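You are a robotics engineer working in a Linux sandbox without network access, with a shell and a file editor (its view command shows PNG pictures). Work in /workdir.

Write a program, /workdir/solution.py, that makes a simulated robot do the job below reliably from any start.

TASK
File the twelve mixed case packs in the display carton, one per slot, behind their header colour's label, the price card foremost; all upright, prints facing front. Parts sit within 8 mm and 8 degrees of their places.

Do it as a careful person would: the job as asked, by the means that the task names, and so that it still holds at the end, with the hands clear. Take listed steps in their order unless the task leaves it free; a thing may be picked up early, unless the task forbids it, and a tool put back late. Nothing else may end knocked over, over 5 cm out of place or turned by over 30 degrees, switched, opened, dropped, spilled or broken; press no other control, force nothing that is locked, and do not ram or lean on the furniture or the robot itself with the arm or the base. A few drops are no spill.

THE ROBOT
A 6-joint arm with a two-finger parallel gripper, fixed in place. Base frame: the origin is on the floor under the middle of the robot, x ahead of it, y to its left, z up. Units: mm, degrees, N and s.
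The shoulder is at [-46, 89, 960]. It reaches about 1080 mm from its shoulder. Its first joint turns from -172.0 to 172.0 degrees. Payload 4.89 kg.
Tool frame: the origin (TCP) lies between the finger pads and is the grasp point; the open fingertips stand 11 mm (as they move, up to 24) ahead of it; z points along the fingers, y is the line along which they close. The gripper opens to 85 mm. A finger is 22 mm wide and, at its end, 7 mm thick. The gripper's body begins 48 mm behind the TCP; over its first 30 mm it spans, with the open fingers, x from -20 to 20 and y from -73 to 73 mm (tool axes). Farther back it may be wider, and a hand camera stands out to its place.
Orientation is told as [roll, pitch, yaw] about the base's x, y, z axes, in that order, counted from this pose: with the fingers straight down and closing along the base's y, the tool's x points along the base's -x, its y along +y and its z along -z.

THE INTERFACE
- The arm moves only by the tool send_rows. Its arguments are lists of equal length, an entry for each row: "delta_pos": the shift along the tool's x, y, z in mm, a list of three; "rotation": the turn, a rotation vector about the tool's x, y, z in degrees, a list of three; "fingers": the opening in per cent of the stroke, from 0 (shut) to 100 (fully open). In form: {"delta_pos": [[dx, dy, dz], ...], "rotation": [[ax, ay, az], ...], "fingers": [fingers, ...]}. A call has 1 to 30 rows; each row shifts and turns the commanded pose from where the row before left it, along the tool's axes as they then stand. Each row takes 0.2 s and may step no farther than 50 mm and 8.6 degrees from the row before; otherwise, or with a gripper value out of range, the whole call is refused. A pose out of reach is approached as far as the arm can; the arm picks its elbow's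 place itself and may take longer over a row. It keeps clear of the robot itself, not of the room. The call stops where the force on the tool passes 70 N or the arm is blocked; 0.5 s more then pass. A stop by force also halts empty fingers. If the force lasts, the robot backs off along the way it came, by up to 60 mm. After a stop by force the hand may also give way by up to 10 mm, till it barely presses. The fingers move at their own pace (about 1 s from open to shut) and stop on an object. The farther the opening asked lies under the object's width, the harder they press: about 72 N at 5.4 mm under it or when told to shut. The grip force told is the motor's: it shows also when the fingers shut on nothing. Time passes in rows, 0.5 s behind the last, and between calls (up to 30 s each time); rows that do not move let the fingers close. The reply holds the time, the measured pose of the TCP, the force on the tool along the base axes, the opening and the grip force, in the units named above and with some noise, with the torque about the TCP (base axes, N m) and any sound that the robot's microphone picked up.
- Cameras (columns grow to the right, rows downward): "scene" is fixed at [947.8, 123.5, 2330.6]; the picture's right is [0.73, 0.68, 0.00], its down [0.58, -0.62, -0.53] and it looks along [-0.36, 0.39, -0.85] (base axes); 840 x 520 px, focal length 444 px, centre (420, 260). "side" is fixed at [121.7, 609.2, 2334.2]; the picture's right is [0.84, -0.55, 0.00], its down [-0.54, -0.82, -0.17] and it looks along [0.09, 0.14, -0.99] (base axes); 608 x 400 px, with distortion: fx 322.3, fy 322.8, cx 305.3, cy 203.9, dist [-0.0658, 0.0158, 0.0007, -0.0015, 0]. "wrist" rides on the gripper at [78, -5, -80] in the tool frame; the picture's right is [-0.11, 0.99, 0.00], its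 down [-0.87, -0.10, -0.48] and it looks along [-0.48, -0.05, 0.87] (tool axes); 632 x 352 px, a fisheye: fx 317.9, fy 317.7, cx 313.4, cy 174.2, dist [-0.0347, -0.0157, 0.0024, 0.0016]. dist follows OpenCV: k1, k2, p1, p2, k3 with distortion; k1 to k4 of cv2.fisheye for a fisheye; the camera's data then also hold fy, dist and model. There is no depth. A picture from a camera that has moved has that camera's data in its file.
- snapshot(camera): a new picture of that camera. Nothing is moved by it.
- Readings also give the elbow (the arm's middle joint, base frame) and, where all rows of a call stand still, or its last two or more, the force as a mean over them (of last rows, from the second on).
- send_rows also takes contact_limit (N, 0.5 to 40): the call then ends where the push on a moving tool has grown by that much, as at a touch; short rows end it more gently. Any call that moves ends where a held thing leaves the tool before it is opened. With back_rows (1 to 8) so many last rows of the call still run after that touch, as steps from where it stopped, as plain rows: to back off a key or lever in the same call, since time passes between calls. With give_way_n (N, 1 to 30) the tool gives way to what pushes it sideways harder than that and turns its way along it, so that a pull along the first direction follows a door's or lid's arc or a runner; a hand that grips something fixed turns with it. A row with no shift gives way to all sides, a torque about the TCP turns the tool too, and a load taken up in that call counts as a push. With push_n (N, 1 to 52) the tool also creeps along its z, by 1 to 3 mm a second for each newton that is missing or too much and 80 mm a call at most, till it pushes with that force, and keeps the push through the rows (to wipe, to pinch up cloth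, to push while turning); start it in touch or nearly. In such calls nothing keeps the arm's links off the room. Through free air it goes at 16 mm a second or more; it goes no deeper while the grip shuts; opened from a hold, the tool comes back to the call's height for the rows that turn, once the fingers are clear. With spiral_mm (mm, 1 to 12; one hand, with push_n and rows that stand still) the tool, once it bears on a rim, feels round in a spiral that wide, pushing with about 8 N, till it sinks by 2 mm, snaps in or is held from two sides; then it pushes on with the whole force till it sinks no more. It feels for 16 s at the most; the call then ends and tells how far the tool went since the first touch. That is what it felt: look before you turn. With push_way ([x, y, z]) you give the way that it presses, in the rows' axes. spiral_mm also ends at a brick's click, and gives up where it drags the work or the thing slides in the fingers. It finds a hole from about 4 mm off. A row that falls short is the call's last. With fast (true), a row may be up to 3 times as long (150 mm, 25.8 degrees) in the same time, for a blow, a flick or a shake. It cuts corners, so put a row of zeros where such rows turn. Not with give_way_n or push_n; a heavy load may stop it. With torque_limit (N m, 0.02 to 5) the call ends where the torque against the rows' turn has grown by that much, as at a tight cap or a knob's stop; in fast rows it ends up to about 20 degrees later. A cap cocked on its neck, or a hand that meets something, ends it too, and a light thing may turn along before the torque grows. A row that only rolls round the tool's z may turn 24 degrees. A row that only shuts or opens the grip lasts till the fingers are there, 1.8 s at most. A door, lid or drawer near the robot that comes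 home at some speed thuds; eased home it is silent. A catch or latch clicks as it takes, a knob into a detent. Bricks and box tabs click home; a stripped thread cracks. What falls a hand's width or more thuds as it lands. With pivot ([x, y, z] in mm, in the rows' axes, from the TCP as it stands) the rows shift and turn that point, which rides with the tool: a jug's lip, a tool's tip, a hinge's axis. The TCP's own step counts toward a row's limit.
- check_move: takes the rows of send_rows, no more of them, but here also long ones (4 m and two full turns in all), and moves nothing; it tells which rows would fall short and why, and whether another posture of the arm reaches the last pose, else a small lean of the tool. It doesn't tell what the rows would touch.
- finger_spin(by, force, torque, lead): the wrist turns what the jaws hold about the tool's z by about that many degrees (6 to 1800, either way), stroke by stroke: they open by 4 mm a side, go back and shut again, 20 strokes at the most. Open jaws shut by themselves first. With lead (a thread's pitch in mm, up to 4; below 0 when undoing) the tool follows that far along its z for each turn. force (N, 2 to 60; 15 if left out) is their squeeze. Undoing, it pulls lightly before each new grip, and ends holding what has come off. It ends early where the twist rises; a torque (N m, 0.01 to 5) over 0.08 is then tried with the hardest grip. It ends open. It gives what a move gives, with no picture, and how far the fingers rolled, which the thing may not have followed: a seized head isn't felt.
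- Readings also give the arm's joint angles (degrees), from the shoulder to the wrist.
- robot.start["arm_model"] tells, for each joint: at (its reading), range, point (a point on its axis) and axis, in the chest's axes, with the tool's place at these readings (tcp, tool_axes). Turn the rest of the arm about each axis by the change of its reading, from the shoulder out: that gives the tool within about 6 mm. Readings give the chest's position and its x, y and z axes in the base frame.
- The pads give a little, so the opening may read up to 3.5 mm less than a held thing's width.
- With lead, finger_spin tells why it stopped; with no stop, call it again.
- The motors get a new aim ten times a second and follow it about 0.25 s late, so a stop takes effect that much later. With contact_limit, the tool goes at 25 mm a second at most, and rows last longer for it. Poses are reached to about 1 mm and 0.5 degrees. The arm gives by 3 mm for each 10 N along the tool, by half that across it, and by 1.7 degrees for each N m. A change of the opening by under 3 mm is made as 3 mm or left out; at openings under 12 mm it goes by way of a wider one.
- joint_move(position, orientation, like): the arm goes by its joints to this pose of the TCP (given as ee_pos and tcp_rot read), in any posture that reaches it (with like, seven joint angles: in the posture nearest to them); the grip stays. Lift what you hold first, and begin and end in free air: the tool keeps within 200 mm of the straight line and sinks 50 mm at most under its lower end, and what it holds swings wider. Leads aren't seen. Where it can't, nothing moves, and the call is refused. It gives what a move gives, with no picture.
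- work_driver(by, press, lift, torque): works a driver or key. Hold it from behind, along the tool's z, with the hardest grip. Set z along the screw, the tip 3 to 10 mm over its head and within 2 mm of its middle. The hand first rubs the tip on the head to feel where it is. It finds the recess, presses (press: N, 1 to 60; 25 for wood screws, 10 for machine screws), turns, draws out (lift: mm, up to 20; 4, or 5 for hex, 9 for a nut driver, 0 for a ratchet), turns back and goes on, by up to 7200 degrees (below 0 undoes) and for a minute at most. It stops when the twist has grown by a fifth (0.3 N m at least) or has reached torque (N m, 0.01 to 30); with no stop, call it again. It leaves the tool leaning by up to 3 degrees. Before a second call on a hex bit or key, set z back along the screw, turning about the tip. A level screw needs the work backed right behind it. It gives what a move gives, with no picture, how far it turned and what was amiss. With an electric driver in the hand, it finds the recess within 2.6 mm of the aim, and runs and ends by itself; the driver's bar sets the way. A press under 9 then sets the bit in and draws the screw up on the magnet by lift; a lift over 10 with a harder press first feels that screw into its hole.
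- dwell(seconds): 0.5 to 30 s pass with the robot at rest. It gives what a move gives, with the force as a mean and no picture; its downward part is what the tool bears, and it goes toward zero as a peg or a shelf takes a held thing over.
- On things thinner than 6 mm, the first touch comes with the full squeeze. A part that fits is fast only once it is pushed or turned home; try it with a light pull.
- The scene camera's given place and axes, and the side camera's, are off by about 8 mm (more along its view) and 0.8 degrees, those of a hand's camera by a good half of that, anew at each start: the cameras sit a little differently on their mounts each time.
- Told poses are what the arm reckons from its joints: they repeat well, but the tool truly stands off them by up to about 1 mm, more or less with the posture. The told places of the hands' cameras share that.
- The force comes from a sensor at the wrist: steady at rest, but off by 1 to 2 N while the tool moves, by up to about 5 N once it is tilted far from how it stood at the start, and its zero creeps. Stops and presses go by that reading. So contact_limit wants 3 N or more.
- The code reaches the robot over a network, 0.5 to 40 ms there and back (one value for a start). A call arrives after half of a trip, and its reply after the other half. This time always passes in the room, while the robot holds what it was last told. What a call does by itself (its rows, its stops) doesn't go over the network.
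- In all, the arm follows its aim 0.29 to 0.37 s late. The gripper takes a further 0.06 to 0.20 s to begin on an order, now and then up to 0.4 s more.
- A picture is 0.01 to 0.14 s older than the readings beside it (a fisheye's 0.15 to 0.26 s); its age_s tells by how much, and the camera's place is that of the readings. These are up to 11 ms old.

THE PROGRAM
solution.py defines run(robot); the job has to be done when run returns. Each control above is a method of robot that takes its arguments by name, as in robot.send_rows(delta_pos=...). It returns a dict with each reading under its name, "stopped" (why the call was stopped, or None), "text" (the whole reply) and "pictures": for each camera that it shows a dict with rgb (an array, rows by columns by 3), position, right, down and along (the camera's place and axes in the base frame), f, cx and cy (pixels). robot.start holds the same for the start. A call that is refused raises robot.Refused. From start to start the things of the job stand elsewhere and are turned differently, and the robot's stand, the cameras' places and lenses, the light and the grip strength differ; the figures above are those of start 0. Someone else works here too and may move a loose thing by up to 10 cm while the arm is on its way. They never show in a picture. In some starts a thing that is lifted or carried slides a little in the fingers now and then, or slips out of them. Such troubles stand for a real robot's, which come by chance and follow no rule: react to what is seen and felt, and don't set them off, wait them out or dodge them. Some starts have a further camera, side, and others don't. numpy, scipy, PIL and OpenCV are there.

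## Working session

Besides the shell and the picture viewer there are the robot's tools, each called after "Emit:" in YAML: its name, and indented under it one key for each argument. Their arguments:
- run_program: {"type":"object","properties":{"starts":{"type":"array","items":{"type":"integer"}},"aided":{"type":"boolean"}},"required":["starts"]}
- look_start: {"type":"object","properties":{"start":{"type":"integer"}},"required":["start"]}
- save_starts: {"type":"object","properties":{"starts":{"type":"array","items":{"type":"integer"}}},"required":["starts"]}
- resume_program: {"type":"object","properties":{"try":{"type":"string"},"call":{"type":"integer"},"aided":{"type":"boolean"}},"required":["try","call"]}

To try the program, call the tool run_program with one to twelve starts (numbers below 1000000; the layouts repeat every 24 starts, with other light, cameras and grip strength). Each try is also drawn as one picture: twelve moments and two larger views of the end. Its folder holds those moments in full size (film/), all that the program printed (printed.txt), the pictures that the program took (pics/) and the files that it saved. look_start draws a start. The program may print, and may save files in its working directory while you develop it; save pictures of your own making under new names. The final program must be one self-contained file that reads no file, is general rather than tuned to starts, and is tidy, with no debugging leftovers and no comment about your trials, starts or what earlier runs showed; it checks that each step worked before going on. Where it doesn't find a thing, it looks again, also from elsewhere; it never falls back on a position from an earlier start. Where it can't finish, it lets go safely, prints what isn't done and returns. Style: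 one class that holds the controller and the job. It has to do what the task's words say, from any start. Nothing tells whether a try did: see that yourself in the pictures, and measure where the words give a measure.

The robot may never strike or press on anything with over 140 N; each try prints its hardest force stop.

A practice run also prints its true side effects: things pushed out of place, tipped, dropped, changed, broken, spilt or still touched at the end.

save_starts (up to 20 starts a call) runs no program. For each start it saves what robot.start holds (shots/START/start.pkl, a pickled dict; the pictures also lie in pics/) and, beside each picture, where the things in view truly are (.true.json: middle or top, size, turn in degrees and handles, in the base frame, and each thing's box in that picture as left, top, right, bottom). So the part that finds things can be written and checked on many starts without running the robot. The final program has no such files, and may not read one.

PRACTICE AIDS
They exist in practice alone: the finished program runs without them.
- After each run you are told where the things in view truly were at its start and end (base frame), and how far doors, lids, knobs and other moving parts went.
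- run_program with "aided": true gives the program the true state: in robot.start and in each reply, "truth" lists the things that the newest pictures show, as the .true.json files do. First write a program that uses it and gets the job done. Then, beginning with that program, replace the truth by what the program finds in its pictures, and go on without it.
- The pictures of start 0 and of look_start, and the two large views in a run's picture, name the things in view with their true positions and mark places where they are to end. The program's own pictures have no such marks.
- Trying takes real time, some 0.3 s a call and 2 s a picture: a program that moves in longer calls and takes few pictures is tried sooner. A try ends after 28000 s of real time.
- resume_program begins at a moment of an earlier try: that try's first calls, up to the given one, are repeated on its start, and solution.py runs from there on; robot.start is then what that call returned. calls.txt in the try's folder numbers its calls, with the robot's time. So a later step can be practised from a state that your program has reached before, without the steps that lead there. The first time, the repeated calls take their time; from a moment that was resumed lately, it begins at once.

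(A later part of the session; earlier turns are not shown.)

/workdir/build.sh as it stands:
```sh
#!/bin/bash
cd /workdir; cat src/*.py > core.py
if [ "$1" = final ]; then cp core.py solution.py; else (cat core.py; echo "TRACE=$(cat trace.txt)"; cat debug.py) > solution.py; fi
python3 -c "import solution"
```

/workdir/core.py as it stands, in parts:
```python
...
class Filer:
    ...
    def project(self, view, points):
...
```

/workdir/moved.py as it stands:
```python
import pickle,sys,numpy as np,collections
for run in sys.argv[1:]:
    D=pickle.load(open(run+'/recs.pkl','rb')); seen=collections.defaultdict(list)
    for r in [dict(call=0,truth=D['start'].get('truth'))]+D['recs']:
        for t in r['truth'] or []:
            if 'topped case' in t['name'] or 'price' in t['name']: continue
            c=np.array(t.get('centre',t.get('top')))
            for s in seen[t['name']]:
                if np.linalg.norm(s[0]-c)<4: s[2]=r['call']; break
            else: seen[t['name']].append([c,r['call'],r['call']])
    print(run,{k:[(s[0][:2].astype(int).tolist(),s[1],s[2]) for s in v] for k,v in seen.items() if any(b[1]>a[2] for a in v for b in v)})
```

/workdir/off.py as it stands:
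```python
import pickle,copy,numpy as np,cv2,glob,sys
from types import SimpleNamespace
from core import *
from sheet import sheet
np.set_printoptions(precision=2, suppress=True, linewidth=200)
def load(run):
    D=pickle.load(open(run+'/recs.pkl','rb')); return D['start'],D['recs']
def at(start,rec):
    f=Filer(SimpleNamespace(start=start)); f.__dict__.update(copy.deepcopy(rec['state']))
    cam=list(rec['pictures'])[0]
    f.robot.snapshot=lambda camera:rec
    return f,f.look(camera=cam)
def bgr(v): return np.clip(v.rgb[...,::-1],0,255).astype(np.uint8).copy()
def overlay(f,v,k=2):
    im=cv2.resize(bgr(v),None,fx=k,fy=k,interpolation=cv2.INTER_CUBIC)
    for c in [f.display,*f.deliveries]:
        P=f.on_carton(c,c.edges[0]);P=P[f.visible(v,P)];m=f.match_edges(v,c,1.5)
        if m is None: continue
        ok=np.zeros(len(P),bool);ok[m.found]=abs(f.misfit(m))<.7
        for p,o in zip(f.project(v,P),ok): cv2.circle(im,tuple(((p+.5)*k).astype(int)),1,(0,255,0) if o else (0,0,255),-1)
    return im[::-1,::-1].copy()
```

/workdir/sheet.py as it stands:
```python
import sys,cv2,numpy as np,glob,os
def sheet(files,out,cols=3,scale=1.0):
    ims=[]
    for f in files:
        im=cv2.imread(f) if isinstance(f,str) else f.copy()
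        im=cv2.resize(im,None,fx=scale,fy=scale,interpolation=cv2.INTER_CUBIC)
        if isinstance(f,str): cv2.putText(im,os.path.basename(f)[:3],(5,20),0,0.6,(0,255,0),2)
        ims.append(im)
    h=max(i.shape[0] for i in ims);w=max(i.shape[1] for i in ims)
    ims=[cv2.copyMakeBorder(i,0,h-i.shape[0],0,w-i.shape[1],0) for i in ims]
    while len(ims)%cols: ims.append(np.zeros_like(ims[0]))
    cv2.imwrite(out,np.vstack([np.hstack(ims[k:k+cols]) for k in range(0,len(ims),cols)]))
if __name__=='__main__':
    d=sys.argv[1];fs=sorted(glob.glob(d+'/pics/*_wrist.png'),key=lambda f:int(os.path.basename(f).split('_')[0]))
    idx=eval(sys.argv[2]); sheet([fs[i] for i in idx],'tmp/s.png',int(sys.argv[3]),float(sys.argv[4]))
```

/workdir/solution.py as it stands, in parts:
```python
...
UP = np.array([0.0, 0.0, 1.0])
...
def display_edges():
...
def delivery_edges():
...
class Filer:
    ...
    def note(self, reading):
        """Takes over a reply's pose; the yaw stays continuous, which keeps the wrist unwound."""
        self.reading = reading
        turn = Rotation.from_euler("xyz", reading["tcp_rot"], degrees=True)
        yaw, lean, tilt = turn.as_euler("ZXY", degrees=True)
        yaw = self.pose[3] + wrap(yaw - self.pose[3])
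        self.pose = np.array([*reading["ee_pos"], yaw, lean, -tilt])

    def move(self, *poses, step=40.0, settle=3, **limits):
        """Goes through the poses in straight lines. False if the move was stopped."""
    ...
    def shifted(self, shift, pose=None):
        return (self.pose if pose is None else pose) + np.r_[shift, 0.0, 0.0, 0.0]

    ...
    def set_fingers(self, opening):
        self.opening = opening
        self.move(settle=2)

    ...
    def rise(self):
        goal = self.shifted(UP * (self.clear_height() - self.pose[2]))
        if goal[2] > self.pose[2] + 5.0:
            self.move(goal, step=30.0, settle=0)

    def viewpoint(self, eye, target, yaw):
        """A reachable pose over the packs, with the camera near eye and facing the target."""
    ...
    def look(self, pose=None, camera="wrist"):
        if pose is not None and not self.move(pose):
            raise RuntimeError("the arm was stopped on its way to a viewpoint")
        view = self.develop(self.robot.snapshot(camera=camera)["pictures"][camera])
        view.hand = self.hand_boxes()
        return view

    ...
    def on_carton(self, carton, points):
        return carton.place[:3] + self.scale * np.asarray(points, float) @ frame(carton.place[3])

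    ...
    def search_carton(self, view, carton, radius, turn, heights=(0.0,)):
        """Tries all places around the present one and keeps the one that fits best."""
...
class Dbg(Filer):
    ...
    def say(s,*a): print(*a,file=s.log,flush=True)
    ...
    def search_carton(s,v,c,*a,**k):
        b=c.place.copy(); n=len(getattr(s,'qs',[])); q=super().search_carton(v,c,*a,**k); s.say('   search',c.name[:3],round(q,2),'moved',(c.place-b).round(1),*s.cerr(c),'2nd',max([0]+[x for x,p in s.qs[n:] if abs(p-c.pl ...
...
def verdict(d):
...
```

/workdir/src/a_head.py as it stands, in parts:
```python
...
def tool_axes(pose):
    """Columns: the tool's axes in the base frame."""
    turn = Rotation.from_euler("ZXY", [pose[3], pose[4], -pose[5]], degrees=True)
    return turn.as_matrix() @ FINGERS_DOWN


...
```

```bash
cd /workdir && sed -n 98,140p runs/012_start12/log.txt | cut -c1-120;  cat > t1.py <<'E'
from off import *
ims=[]
for run,i in [('012_start12',24),('012_start12',26),('012_start12',86),('011_start8',80)]:
    st,R=load('runs/'+run); f,v=at(st,R[i]); ims.append(overlay(f,v,2)[:,200:1100])
sheet(ims,'tmp/s.png',2,1)
E
python3 t1.py
```

```text
   -> inspect [(-51.0, 17.5, 'card')] ('pink', 180.0)
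  #60 mv grasp 114.6 [773.5, 329.7, 1021.4] [-0.1, 8.6, 57.4] [-0.1, 0.2, -0.4] 25.9 
#61 pic 22 file>grasp
   search del 0.81 moved [-0.1 -0.1  0.  -0. ] err [-0.1  0.9 -0.8  0.3] 2nd 0.57
  #62 mv grasp 116.1 [779.6, 340.6, 1022.9] [0.0, 0.3, 56.9] [-0.5, -0.1, -0.2] 25.9 
  #63 mv grasp 117.9 [780.0, 340.6, 1008.8] [0.0, 0.2, 57.4] [0.2, 0.0, 0.2] 25.9 
  #64 mv trim 119.2 [778.8, 340.7, 1008.9] [0.0, 0.2, 57.4] [0.1, 0.1, 0.3] 25.9 
  #65 mv trim 120.4 [779.6, 340.5, 1008.9] [0.0, 0.2, 57.4] [0.1, -0.2, 0.3] 25.9 
  #66 mv grasp 124.1 [779.8, 340.7, 967.2] [0.3, -0.3, 57.4] [-0.1, 0.2, 0.3] 25.9 
  #67 mv set_fingers 125.9 [779.8, 340.7, 967.2] [0.2, -0.3, 57.4] [0.2, -0.2, 0.1] 1.9 
#68 pic 23 file>grasp>close_on
   held err [-0.6 -0.1  0.4] tilt 0 yaw 180
   -> grasp [(-51.0, 17.5, 'card')] True
  #69 mv carry 127.6 [779.4, 340.5, 1040.2] [0.3, -0.3, 57.4] [-0.1, 0.1, -0.9] 1.9 
  #70 mv carry 133.6 [580.1, 499.2, 1039.4] [-0.1, 0.0, 151.2] [0.3, -0.2, -0.6] 1.9 
   -> carry [(-51.0, 17.5, 'card'), (0.0, 23.5, 'pink')] True
#71 pic 24 file>transfer>insert
   held err [ 0.  -0.1  0.2] tilt 0 yaw 180
   search dis 0.93 moved [ 1.7 -0.6  0.   0.4] err [ 2.   1.4 -0.8  0.6] 2nd 0.5
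  #72 mv insert 135.5 [581.9, 497.6, 1031.9] [0.1, -0.5, 151.7] [0.0, -0.2, 0.1] 1.9 
  #73 mv trim 136.7 [583.0, 497.8, 1032.9] [0.1, -0.5, 151.7] [-0.1, -0.1, 0.1] 1.9 
  #74 mv insert 141.8 [582.5, 497.7, 1016.2] [0.1, -0.4, 151.7] [0.2, -0.2, 0.4] 1.9 ['stopped in row 22: the force on t
  #75 mv insert 143.4 [582.8, 498.2, 1032.5] [0.1, -0.4, 151.7] [-0.5, 0.2, -0.9] 1.9 
#76 pic 25 file>transfer>insert
   held err [-0.1 -0.1  0.1] tilt 0 yaw -180
   search dis 0.93 moved [-2.3  0.6  0.  -0.4] err [-0.2  0.9 -0.8  0.2] 2nd 0.67
  #77 mv insert 145.3 [578.8, 499.3, 1031.7] [0.1, -0.5, 151.2] [0.0, -0.3, -0.6] 1.9 
  #78 mv insert 150.1 [578.1, 499.3, 1015.9] [0.1, -0.5, 151.2] [-0.3, 0.2, 0.8] 1.9 ['stopped in row 21: the force on t
  #79 mv insert 151.8 [578.2, 499.3, 1031.9] [0.1, -0.5, 151.2] [0.3, 0.1, -0.9] 1.9 
#80 pic 26 file>transfer>insert
   held err [ 0.1  0.2 -0.3] tilt 0 yaw 180
   search dis 0.92 moved [ 0.3 -0.3  0.  -0. ] err [ 0.2  0.8 -0.8  0.2] 2nd 0.55
  #81 mv insert 153.7 [582.0, 497.0, 1032.6] [-0.1, 0.0, 151.2] [0.0, 0.0, -0.2] 1.9 
  #82 mv trim 154.9 [580.9, 497.1, 1032.7] [-0.1, 0.0, 151.2] [0.4, -0.1, -0.6] 1.9 
  #83 mv insert 160.7 [581.1, 497.5, 1015.3] [0.0, 0.1, 151.2] [-0.7, 0.1, 2.7] 1.9 ['stopped in row 26: the force on th
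  #84 mv insert 162.4 [580.9, 496.9, 1031.5] [-0.1, 0.0, 151.2] [-0.1, -0.1, -0.8] 1.9 
#85 pic 27 file>transfer>insert
   held err [ 0.  -0.4  0.1] tilt 0 yaw 180
   search dis 0.91 moved [ 0.1  0.1  0.  -0. ] err [ 0.2  0.9 -0.8  0.2] 2nd 0.55
  #86 mv insert 164.3 [577.0, 500.7, 1032.7] [0.1, -0.5, 151.2] [-0.1, -0.4, -0.5] 1.9 
  #87 mv trim 165.5 [578.1, 500.5, 1032.4] [0.1, -0.5, 151.2] [0.0, -0.8, -0.6] 1.9 
  #88 mv trim 166.8 [577.2, 500.0, 1031.8] [0.1, -0.5, 151.2] [-0.3, -0.3, -0.6] 1.9 
  #89 mv insert 171.6 [577.2, 499.8, 1015.7] [0.1, -0.6, 151.2] [-0.3, -0.5, 1.3] 1.9 ['stopped in row 22: the force on Traceback (most recent call last):
  File "/workdir/t1.py", line 4, in <module>
    st,R=load('runs/'+run); f,v=at(st,R[i]); ims.append(overlay(f,v,2)[:,200:1100])
                                                        ~~~~~~~^^^^^^^
  File "/workdir/off.py", line 19, in overlay
    ok=np.zeros(len(P),bool);ok[m.found]=abs(f.misfit(m))<.7
                             ~~^^^^^^^^^
IndexError: boolean index did not match indexed array along axis 0; size of axis is 536 but size of corresponding boolean axis is 467
```

View /workdir/tmp/s.png

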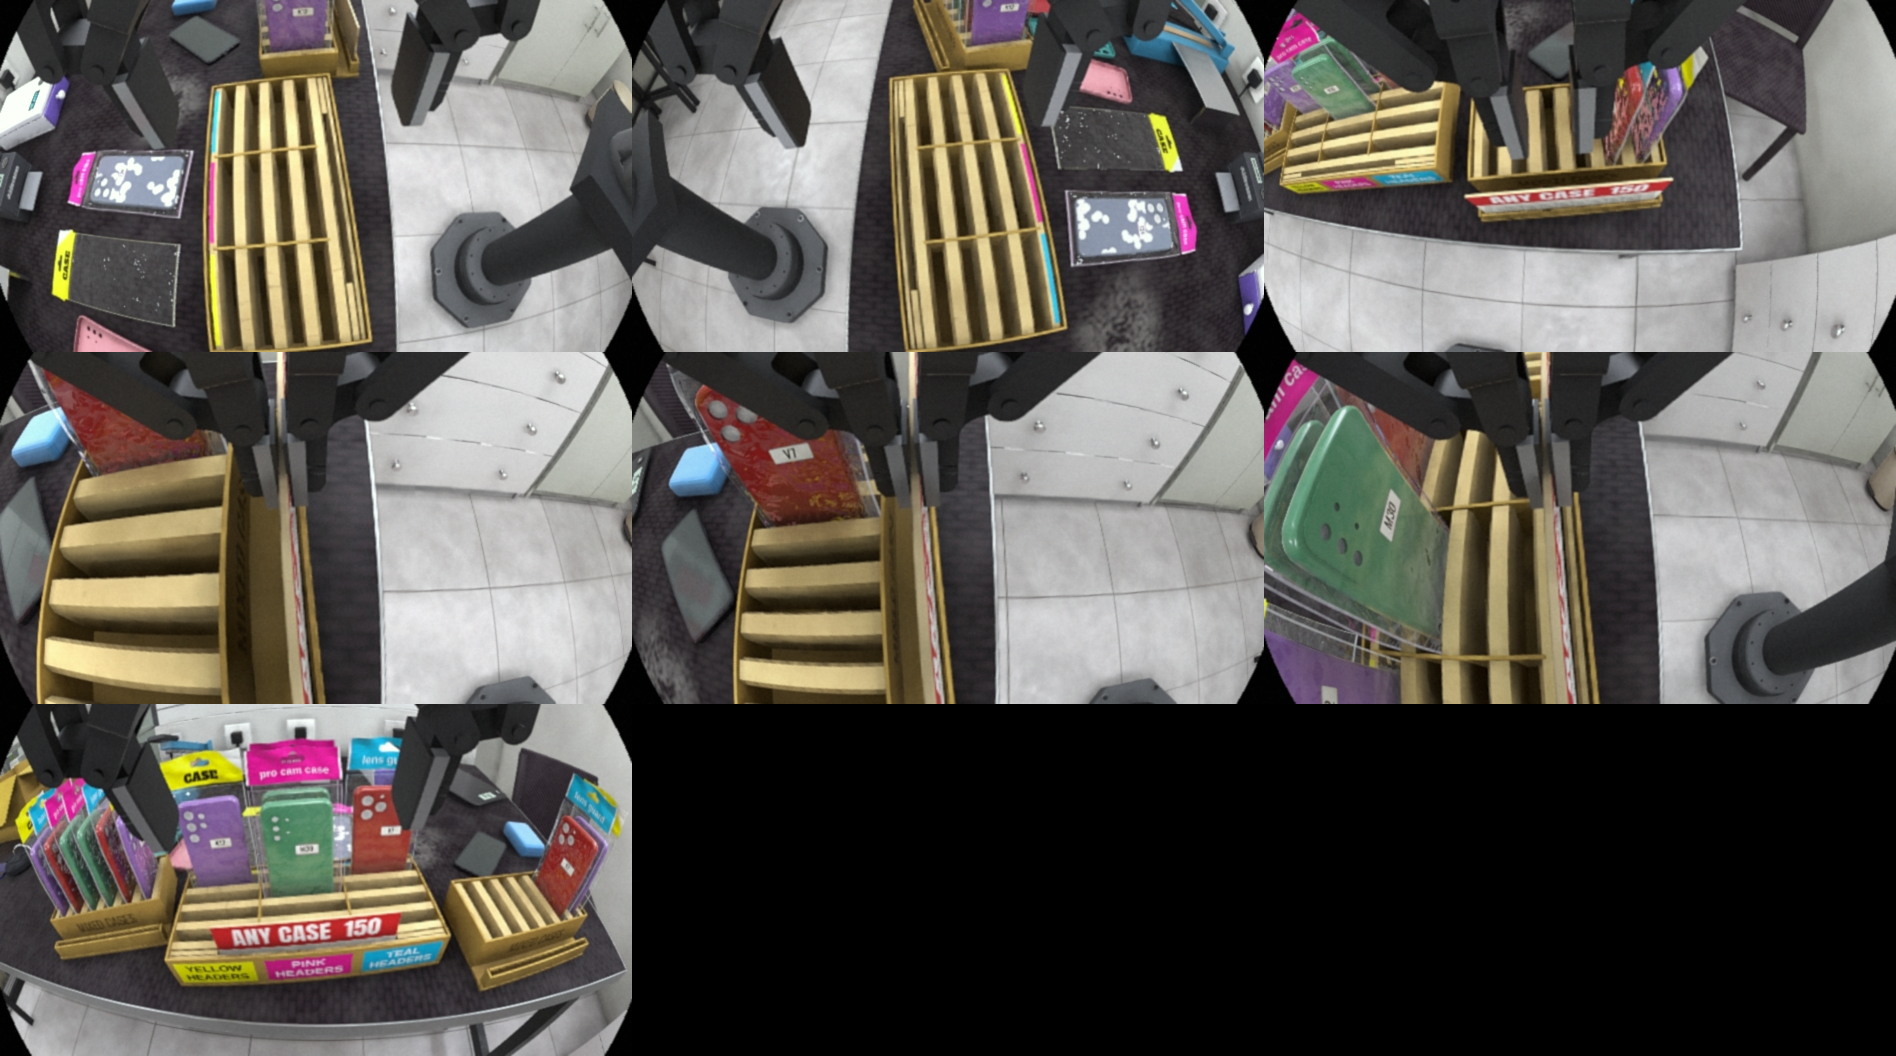

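```bash
cd /workdir && sed -i 's/P=P\[f.visible(v,P)\]/P=P[f.visible_edges(v,c)]/' off.py && python3 t1.py; cat > t2.py <<'E'
import re,glob,numpy as np,collections
np.set_printoptions(precision=2, suppress=True, linewidth=200)
G=collections.defaultdict(list)
for r in glob.glob('runs/01[12]_*'):
    if r.endswith('t2') or r.endswith('t5'): continue
    T=open(r+'/log.txt').read()
    M=re.findall(r'pic (\d+) (\S+)\n(?:   held.*\n)?   search dis (\S+) moved \[(.*?)\] err \[(.*?)\]',T)
    E=np.array([m[4].split() for m in M if 'insert' in m[1]],float); med=np.median(E,0)
    print(r[5:],len(E),med,'dx',np.round(E[:14,0]-med[0],1),'q',[m[2] for m in M if 'insert' in m[1]][-3:])
E
python3 t2.py
```

```text
012_start10 13 [ 1.3  0.6  0.1 -0.8] dx [-0.7 -0.3 -0.3  0.   0.   0.  -0.4  0.2  0.2  0.3 -0.2  0.5  0.5] q ['0.9', '0.51', '0.23']
011_start8 14 [ 0.55  0.65 -0.6  -0.1 ] dx [-0.3 -0.3 -0.3  0.  -0.2  0.1  0.1 -0.1  0.  -0.1 -1.   0.4  0.2  0.2] q ['0.87', '0.56', '0.13']
012_start6 17 [-0.3  0.6 -0.5  0.5] dx [ 0.1  1.5  1.5  0.5 -0.1  0.   0.2  0.7 -0.7 -1.1 -1.2 -1.1 -0.8 -0.5] q ['0.89', '0.66', '0.72']
012_start13 13 [0.4 1.4 0.8 0.1] dx [-0.1  0.6 -0.5 -0.3  0.2  0.4  0.1 -1.2 -0.4  0.3  0.  -0.1  0.2] q ['0.76', '0.88', '0.88']
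012_start9 13 [ 0.6  0.9 -0.9  0. ] dx [ 0.1  0.   0.2  0.3 -0.2  0.   0.3 -0.1  0.   0.  -0.1  0.9  0.7] q ['0.82', '0.84', '0.56']
012_start3 13 [-0.2 -0.1 -0.5 -0.1] dx [ 0.   0.  -0.7 -0.6  0.  -0.5  0.1  0.4 -0.2 -0.1  0.   0.1 -1. ] q ['0.86', '0.84', '0.57']
012_start11 13 [ 0.   0.  -0.2 -0.4] dx [-0.3  0.   0.8 -0.3 -0.3  0.   0.1 -0.2 -0.  -0.2  0.7 -0.  -0.1] q ['0.68', '0.81', '0.85']
012_start1 14 [ 1.25  0.15 -0.3  -0.3 ] dx [ 0.1  0.4  0.2  0.1 -0.2 -0.2  0.1 -0.4 -0.1 -0.4 -0.4 -0.1  0.4  0.4] q ['0.67', '0.83', '0.0']
011_start4 14 [-0.45  0.3  -0.4  -0.3 ] dx [ 0.6  0.4  0.4 -0.1 -0.4  0.  -0.1  0.2 -0.   0.6 -0.1 -0.  -0.2  0. ] q ['0.72', '0.85', '0.7']
012_start12 26 [ 0.2  1.1 -0.8  0.2] dx [ 0.   1.8 -0.4  0.   0.   0.2  0.2  0.3  0.3  0.2  0.   0.   0.1  0. ] q ['0.43', '0.78', '0.87']
```

View /workdir/tmp/s.png

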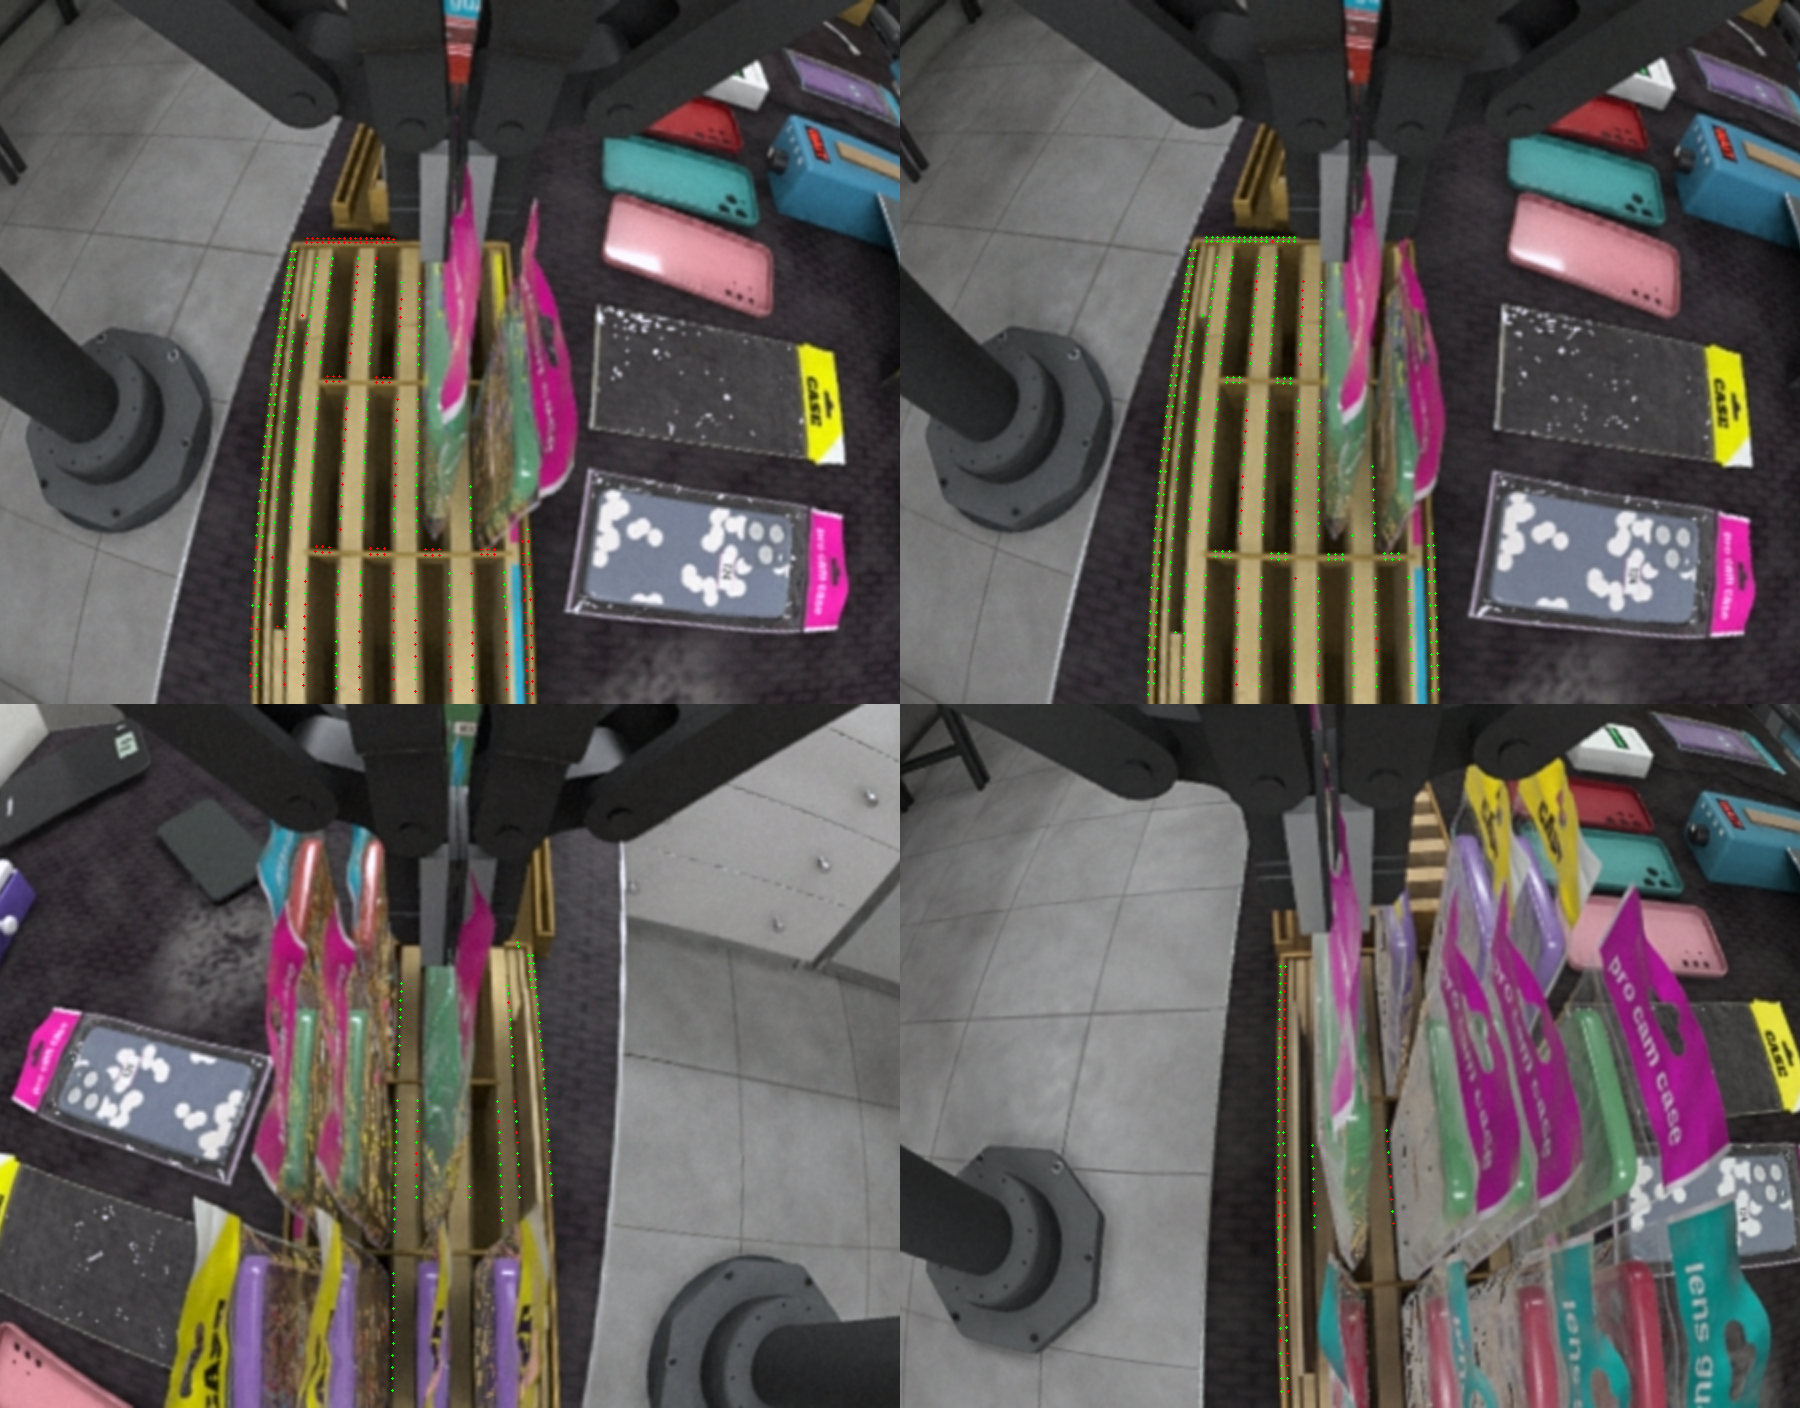

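```bash
cd /workdir && cat > mkexp.py <<'E'
"""mkexp.py RUN PIC EXPFILE : solution.py = core+debug+state of that picture+experiment(d)"""
import sys,pickle,base64,subprocess,zlib
subprocess.run('./build.sh')
D=pickle.load(open(f'runs/{sys.argv[1]}/recs.pkl','rb')); rec=D['recs'][int(sys.argv[2])]
st=dict(D['start']); st['pictures']={'wrist':{k:v for k,v in st['pictures']['wrist'].items() if k!='rgb'}}
blob=base64.b64encode(zlib.compress(pickle.dumps((st,rec['state'])))).decode()
open('solution.py','a').write(f'''
import base64,zlib
ST,STATE=pickle.loads(zlib.decompress(base64.b64decode("{blob}")))
{open(sys.argv[3]).read()}
def run(robot):
    class Q:
        start=ST
        def __getattr__(s,n): return getattr(robot,n)
    d=Dbg(Q()); d.__dict__.update(STATE); d.display.edges=display_edges()
    for c in d.deliveries: c.edges=delivery_edges()
    v=''
    try: experiment(d); v=verdict(d)
    except Exception: v=traceback.format_exc(); d.say(v); v=v[-200:]
    print(v,d.flags[:12])
    pickle.dump(dict(start=ST,recs=d.recs),open('recs.pkl','wb'))
''')
print('resume at call',rec['call'],rec['tag'])
E
cat > x1.py <<'E'
def experiment(d):
    slot=d.deliveries[1].packs[1]
    p=d.pose.copy()
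    for dz in (0,-5,-9,-13,-17,-21,-25,-29):
        d.set_fingers(24); d.move(d.shifted(UP*dz,p),contact_limit=4); d.set_fingers(0); d.say('DEPTH',dz,d.reading['grip_width'],d.reading['grasp_force'],d.scale)
    d.set_fingers(24); d.held=None; slot.full=True; d.rise()
    for k in range(8):
        c=d.display
        pose=d.viewpoint(d.on_carton(c,[(-130,130,0,60)[k%4],-30,350]),d.on_carton(c,[0,0,57]),c.place[3]+(0,180,90,180)[k%4])
        d.move(pose)
        for j in range(3):
            d.search_carton(d.look(),c,10,0)
            d.note(d.robot.dwell(seconds=.5))
E
python3 mkexp.py 012_start12 23 x1.py
```

```text
resume at call 68 file>grasp>close_on
```

Emit:
resume_program:
  try: "012_start12"
  call: 68
  aided: true

```text
start 12: the program ran to its end; ended at 216 s after 88 calls; force stops 0; side effects: none; picture: runs/013_start12/film.png
truly, at the start (base frame, mm): yellow-topped case pack middle [839.0, 302.0, 865.0], turned -123.0 degrees; teal-topped case pack middle [895.0, 267.0, 865.0], turned -122.0 degrees; pink-topped case pack middle [250.0, 717.0, 865.0], turned 53.0 degrees; pink-topped case pack middle [867.0, 284.0, 865.0], turned -122.0 degrees; yellow-topped case pack middle [330.0, 657.0, 865.0], turned 53.0 degrees; teal-topped case pack middle [383.0, 616.0, 865.0], turned 53.0 degrees; pink-topped case pack middle [754.0, 357.0, 865.0], turned -123.0 degrees; yellow-topped case pack middle [276.0, 698.0, 865.0], turned 52.0 degrees; teal-topped case pack middle [810.0, 321.0, 865.0], turned -123.0 degrees; yellow-topped case pack middle [302.0, 678.0, 865.0], turned 53.0 degrees; teal-topped case pack middle [355.0, 637.0, 865.0], turned 53.0 degrees; pink-topped case pack middle [782.0, 338.0, 865.0],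 turned -123.0 degrees; price card middle [777.0, 244.0, 794.0], turned -33.0 degrees
truly, at the end (base frame, mm): yellow-topped case pack middle [842.0, 300.0, 865.0], turned -122.0 degrees; teal-topped case pack middle [898.0, 265.0, 865.0], turned -122.0 degrees; pink-topped case pack middle [250.0, 717.0, 865.0], turned 53.0 degrees; pink-topped case pack middle [870.0, 283.0, 865.0], turned -122.0 degrees; yellow-topped case pack middle [330.0, 657.0, 865.0], turned 53.0 degrees; teal-topped case pack middle [383.0, 616.0, 865.0], turned 53.0 degrees; pink-topped case pack middle [597.0, 527.0, 865.0], turned -29.0 degrees; yellow-topped case pack middle [276.0, 698.0, 865.0], turned 52.0 degrees; teal-topped case pack middle [814.0, 318.0, 865.0], turned -122.0 degrees; yellow-topped case pack middle [302.0, 678.0, 865.0], turned 53.0 degrees; teal-topped case pack middle [355.0, 637.0, 865.0], turned 53.0 degrees; pink-topped case pack middle [785.0, 336.0, 865.0], turned -122.0 degrees; price card middle [780.0, 241.0, 794.0], turned -32.0 degrees; display carton middle [569.0, 477.0, 773.0], turned -29.0 degrees; packed phone case middle [740.0, 650.0, 751.0], turned -42.0 degrees; delivery carton middle [814.0, 297.0, 773.0], turned -32.0 degrees
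VERDICT BAD 1 worst 1.4 [('yello', 431, -93, 3), ('teal-', 284, -93, 3), ('pink-', 395, 82, 2), ('pink-', 357, -93, 3)] ['text#41', 'text#42', 'text#49', 'text#50', 'text#57', 'text#64', 'text#65', 'text#72', 'text#80', 'text#81']
```

```bash
cd /workdir && grep DEPTH runs/013_start12/log.txt; awk '/#39 /,/#66 /' runs/013_start12/log.txt | grep -v " pic " | cut -c1-150; grep -h "#41 " runs/013_start12/log.txt;  grep "search" runs/013_start12/log.txt | sed 's/.*err//' | cut -c1-24 | paste - - -
```

```text
DEPTH 0 1.9 78.8 0.9866613169402053
DEPTH -5 1.9 78.5 0.9866613169402053
DEPTH -9 1.9 79.2 0.9866613169402053
DEPTH -13 3.7 80.7 0.9866613169402053
DEPTH -17 5.9 83.6 0.9866613169402053
DEPTH -21 8.5 85.4 0.9866613169402053
DEPTH -25 9.6 85.9 0.9866613169402053
DEPTH -29 9.6 86.0 0.9866613169402053
   search dis 0.94 moved [ 0.  0.  0. -0.] err [ 0.2  1.2 -0.8  0.2] 2nd 0.26
  #40 mv  183.8 [601.2, 428.5, 1021.5] [0.4, 1.6, 151.3] [-0.3, 0.3, -0.3] 24.1 
  #41 mv  186.1 [596.5, 442.7, 1021.3] [0.4, 5.4, -155.7] [0.1, 0.0, -0.1] 24.1 ['out of reach, approached as far as the arm can: row 8 (row 8: joint 
  #42 mv  186.9 [595.3, 443.8, 1021.3] [0.4, 5.4, -155.8] [-0.1, -0.3, 0.1] 24.1 ['out of reach, approached as far as the arm can: row 1 (row 1: joint
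   search dis 0.93 moved [-0.1  0.   0.   0.1] err [ 0.1  1.2 -0.8  0.2] 2nd 0.29
  #44 mv  188.1 [595.4, 443.7, 1021.3] [0.4, 5.4, -155.8] [-0.4, -0.1, -0.1] 24.1 
   search dis 0.93 moved [ 0.1  0.1  0.  -0. ] err [ 0.1  1.3 -0.8  0.2] 2nd 0.29
  #46 mv  189.3 [595.4, 443.7, 1021.3] [0.4, 5.4, -155.8] [0.4, -0.2, 0.0] 24.1 
   search dis 0.93 moved [-0.  0.  0.  0.] err [ 0.1  1.3 -0.8  0.2] 2nd 0.25
  #48 mv  190.5 [595.4, 443.7, 1021.3] [0.4, 5.4, -155.8] [0.0, -0.3, 0.1] 24.1 
  #49 mv  191.4 [595.4, 443.7, 1021.3] [0.4, 5.4, -155.8] [0.2, -0.4, -0.3] 24.1 ['out of reach, approached as far as the arm can: row 1 (row 1: joint
  #50 mv  192.2 [594.4, 445.0, 1021.4] [0.4, 5.4, -155.8] [0.2, -0.4, -0.2] 24.1 ['out of reach, approached as far as the arm can: row 1 (row 1: joint
   search dis 0.93 moved [0.1 0.2 0.  0. ] err [ 0.1  1.4 -0.8  0.2] 2nd 0.33
  #52 mv  193.4 [594.5, 445.0, 1021.4] [0.4, 5.4, -155.8] [0.2, -0.3, 0.0] 24.1 
   search dis 0.93 moved [ 0.  -0.1  0.   0. ] err [ 0.2  1.3 -0.8  0.2] 2nd 0.25
  #54 mv  194.6 [594.5, 445.0, 1021.4] [0.4, 5.4, -155.8] [0.3, -0.8, 0.0] 24.1 
   search dis 0.93 moved [ 0.  0.  0. -0.] err [ 0.2  1.3 -0.8  0.2] 2nd 0.2
  #56 mv  195.8 [594.5, 445.0, 1021.4] [0.4, 5.4, -155.8] [0.5, -0.3, -0.2] 24.1 
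  #57 mv  196.6 [594.6, 446.0, 1021.3] [0.4, 5.4, -155.8] [0.1, -0.2, 0.1] 24.1 ['out of reach, approached as far as the arm can: row 1 (row 1: joint 
   search dis 0.93 moved [-0.2  0.2  0.   0. ] err [-0.1  1.4 -0.8  0.2] 2nd 0.28
  #59 mv  197.8 [594.7, 446.0, 1021.3] [0.4, 5.4, -155.8] [0.1, 0.0, 0.2] 24.1 
   search dis 0.94 moved [ 0.1 -0.   0.  -0. ] err [ 0.1  1.4 -0.8  0.2] 2nd 0.31
  #61 mv  199.0 [594.7, 446.0, 1021.3] [0.4, 5.4, -155.8] [-0.4, 0.0, 0.2] 24.1 
   search dis 0.94 moved [-0. -0.  0.  0.] err [ 0.   1.4 -0.8  0.2] 2nd 0.29
  #63 mv  200.2 [594.7, 446.0, 1021.3] [0.4, 5.4, -155.8] [0.4, -0.1, -0.1] 24.1 
  #64 mv  201.1 [593.3, 446.2, 1021.4] [0.7, 5.8, -155.3] [0.1, -0.2, 0.0] 24.1 ['out of reach, approached as far as the arm can: row 1 (row 1: joint 
  #65 mv  201.9 [593.4, 447.1, 1021.4] [1.1, 5.6, -155.2] [0.1, -0.2, 0.1] 24.1 ['out of reach, approached as far as the arm can: row 1 (row 1: joint 
  #41 mv  186.1 [596.5, 442.7, 1021.3] [0.4, 5.4, -155.7] [0.1, 0.0, -0.1] 24.1 ['out of reach, approached as far as the arm can: row 8 (row 8: joint 6 at its end (1 is at the shoulder); short by 0.0 mm and 6.0 degrees)']
 [-0.   1.3 -0.8  0.2] 2	 [-0.1  1.3 -0.8  0.2] 2	 [-0.1  1.3 -0.8  0.2] 2
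 [ 0.2  1.2 -0.8  0.1] 2	 [ 0.2  1.2 -0.8  0.2] 2	 [ 0.2  1.2 -0.8  0.2] 2
 [ 0.1  1.2 -0.8  0.2] 2	 [ 0.1  1.3 -0.8  0.2] 2	 [ 0.1  1.3 -0.8  0.2] 2
 [ 0.1  1.4 -0.8  0.2] 2	 [ 0.2  1.3 -0.8  0.2] 2	 [ 0.2  1.3 -0.8  0.2] 2
 [-0.1  1.4 -0.8  0.2] 2	 [ 0.1  1.4 -0.8  0.2] 2	 [ 0.   1.4 -0.8  0.2] 2
 [ 0.1  1.2 -0.8  0.2] 2	 [ 0.2  1.4 -0.8  0.2] 2	 [ 0.2  1.4 -0.8  0.2] 2
 [ 0.1  1.4 -0.8  0.2] 2	 [ 0.1  1.4 -0.8  0.2] 2	 [ 0.1  1.4 -0.8  0.2] 2
 [ 0.3  1.3 -0.8  0.2] 2	 [ 0.3  1.2 -0.8  0.2] 2	 [ 0.3  1.2 -0.8  0.2] 2
```

```bash
cd /workdir && cat > held.py <<'E'
from off import *
import re
def pairs(run):
    st,R=load(run); log=open(run+'/log.txt').read(); out=[]; ref=None
    for m in re.finditer(r"pic (\d+) (\S+)\n   held err \[(.*?)\] tilt (\d+)|inspect .*\('(\w+)', \S+\)\n",log):
        if m[5]: kind=m[5]; continue
        i=int(m[1]); e=np.array(m[3].split(),float)
        if m[2].endswith('close_on'): ref=(i,e); n=0
        elif n<2: out.append((run,kind,ref[0],i,e-ref[1],int(m[4]))); n+=1
    return st,R,out
E
cat > t1.py <<'E'
from held import *
A=[];B=[]
for run in ['012_start2','012_start5','012_start3','012_start13','012_start1']:
    st,R,P=pairs('runs/'+run); last=None
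    for _,kind,i0,i1,e,t in P:
        if e[2]>-7 or i0==last: continue
        last=i0; print(run,kind,i0,i1,e,t)
        for i,ims in ((i0,A),(i1,B)):
            f,v=at(st,R[i]); k=3
            im=cv2.resize(bgr(v),None,fx=k,fy=k,interpolation=cv2.INTER_CUBIC)
            T=tool_axes(f.pose).T; h=f.held
            Q=np.array([[x,y,z] for x,z in ((-50.75,0),(-50.75,198),(-50.75,226),(-20,231)) for y in (-8,8)])*f.scale
            px=f.project(v,f.pose[:3]+(h.foot+Q@h.axes)@T)
            for p in px: cv2.circle(im,tuple(((p+.5)*k).astype(int)),2,(0,255,0),-1)
            c=int(px[:,0].mean())
            ims.append(im[40*k:300*k,(c-42)*k:(c+42)*k][::-1,::-1])
sheet(A+B,'tmp/s.png',len(A),1)
E
python3 t1.py
```

```text
012_start2 teal 55 56 [ -0.6  -1.7 -26.2] 1
012_start5 pink 18 19 [ 0.8  0.  -8.1] 0
012_start5 yellow 24 25 [  1.5  12.9 -32.3] 6
012_start3 teal 68 69 [ -0.3   0.7 -10.9] 0
012_start1 teal 63 64 [ 2.1 -1.3 -7.1] 1
```

View /workdir/tmp/s.png

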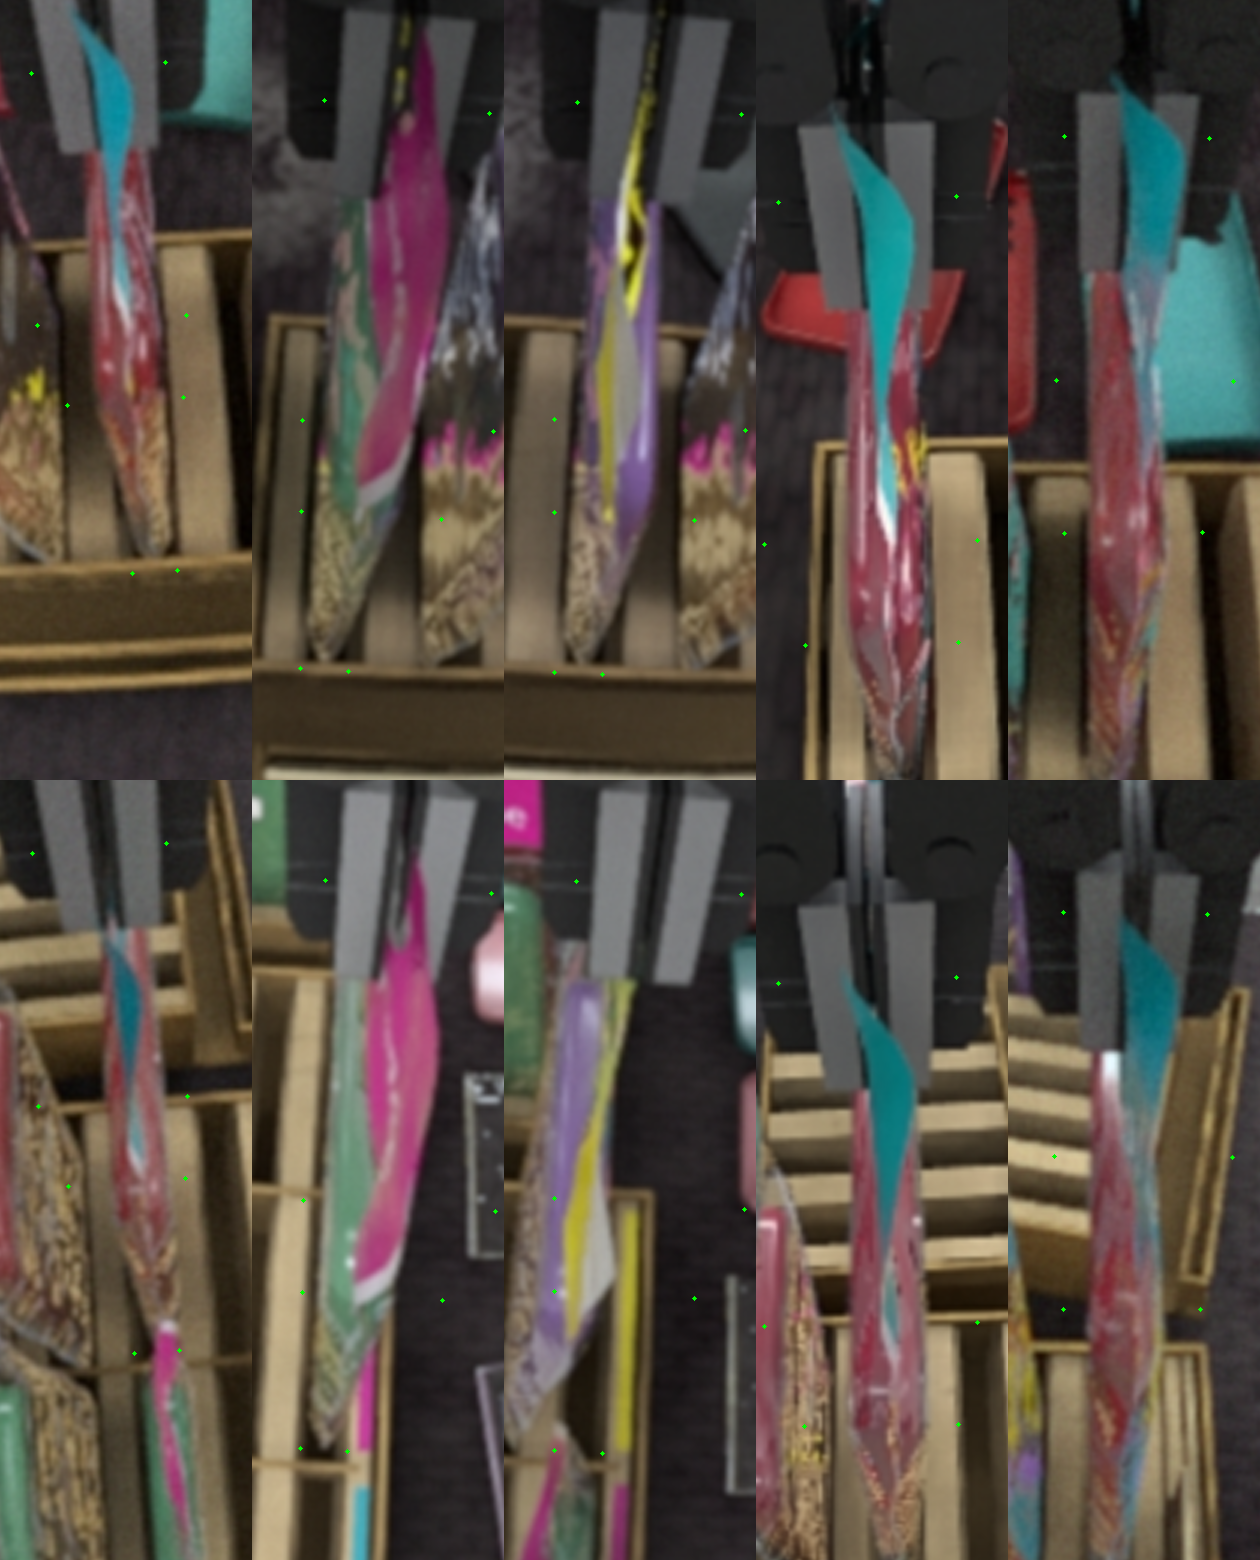

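```bash
cd /workdir && python3 -c "
import cv2
a=cv2.imread('runs/012_start5/film.png');print(a.shape);h=a.shape[0]
cv2.imwrite('tmp/s.png',a[int(h*.55):])"; grep "search dis" runs/012_start5/log.txt | tail -1; python3 moved.py runs/012_start5 | cut -c150-520
```

```text
(1000, 1280, 3)
   search dis 0.78 moved [-7.3 11.5  0.  -0.1] err [ 0.9  0.8 -0.8 -0.2] 2nd 0.45
493, 602], 110, 110), ([498, 617], 118, 118), ([510, 623], 126, 126), ([516, 641], 133, 133), ([531, 644], 141, 141), ([529, 657], 148, 148), ([542, 654], 156, 156), ([534, 665], 164, 164)], 'empty yellow-topped sleeve': [([539, 811], 5, 102), ([552, 822], 110, 110), ([559, 828], 118, 118), ([569, 837], 126, 126), ([579, 851], 133, 133), ([592, 856], 141, 141), ([596, 
```

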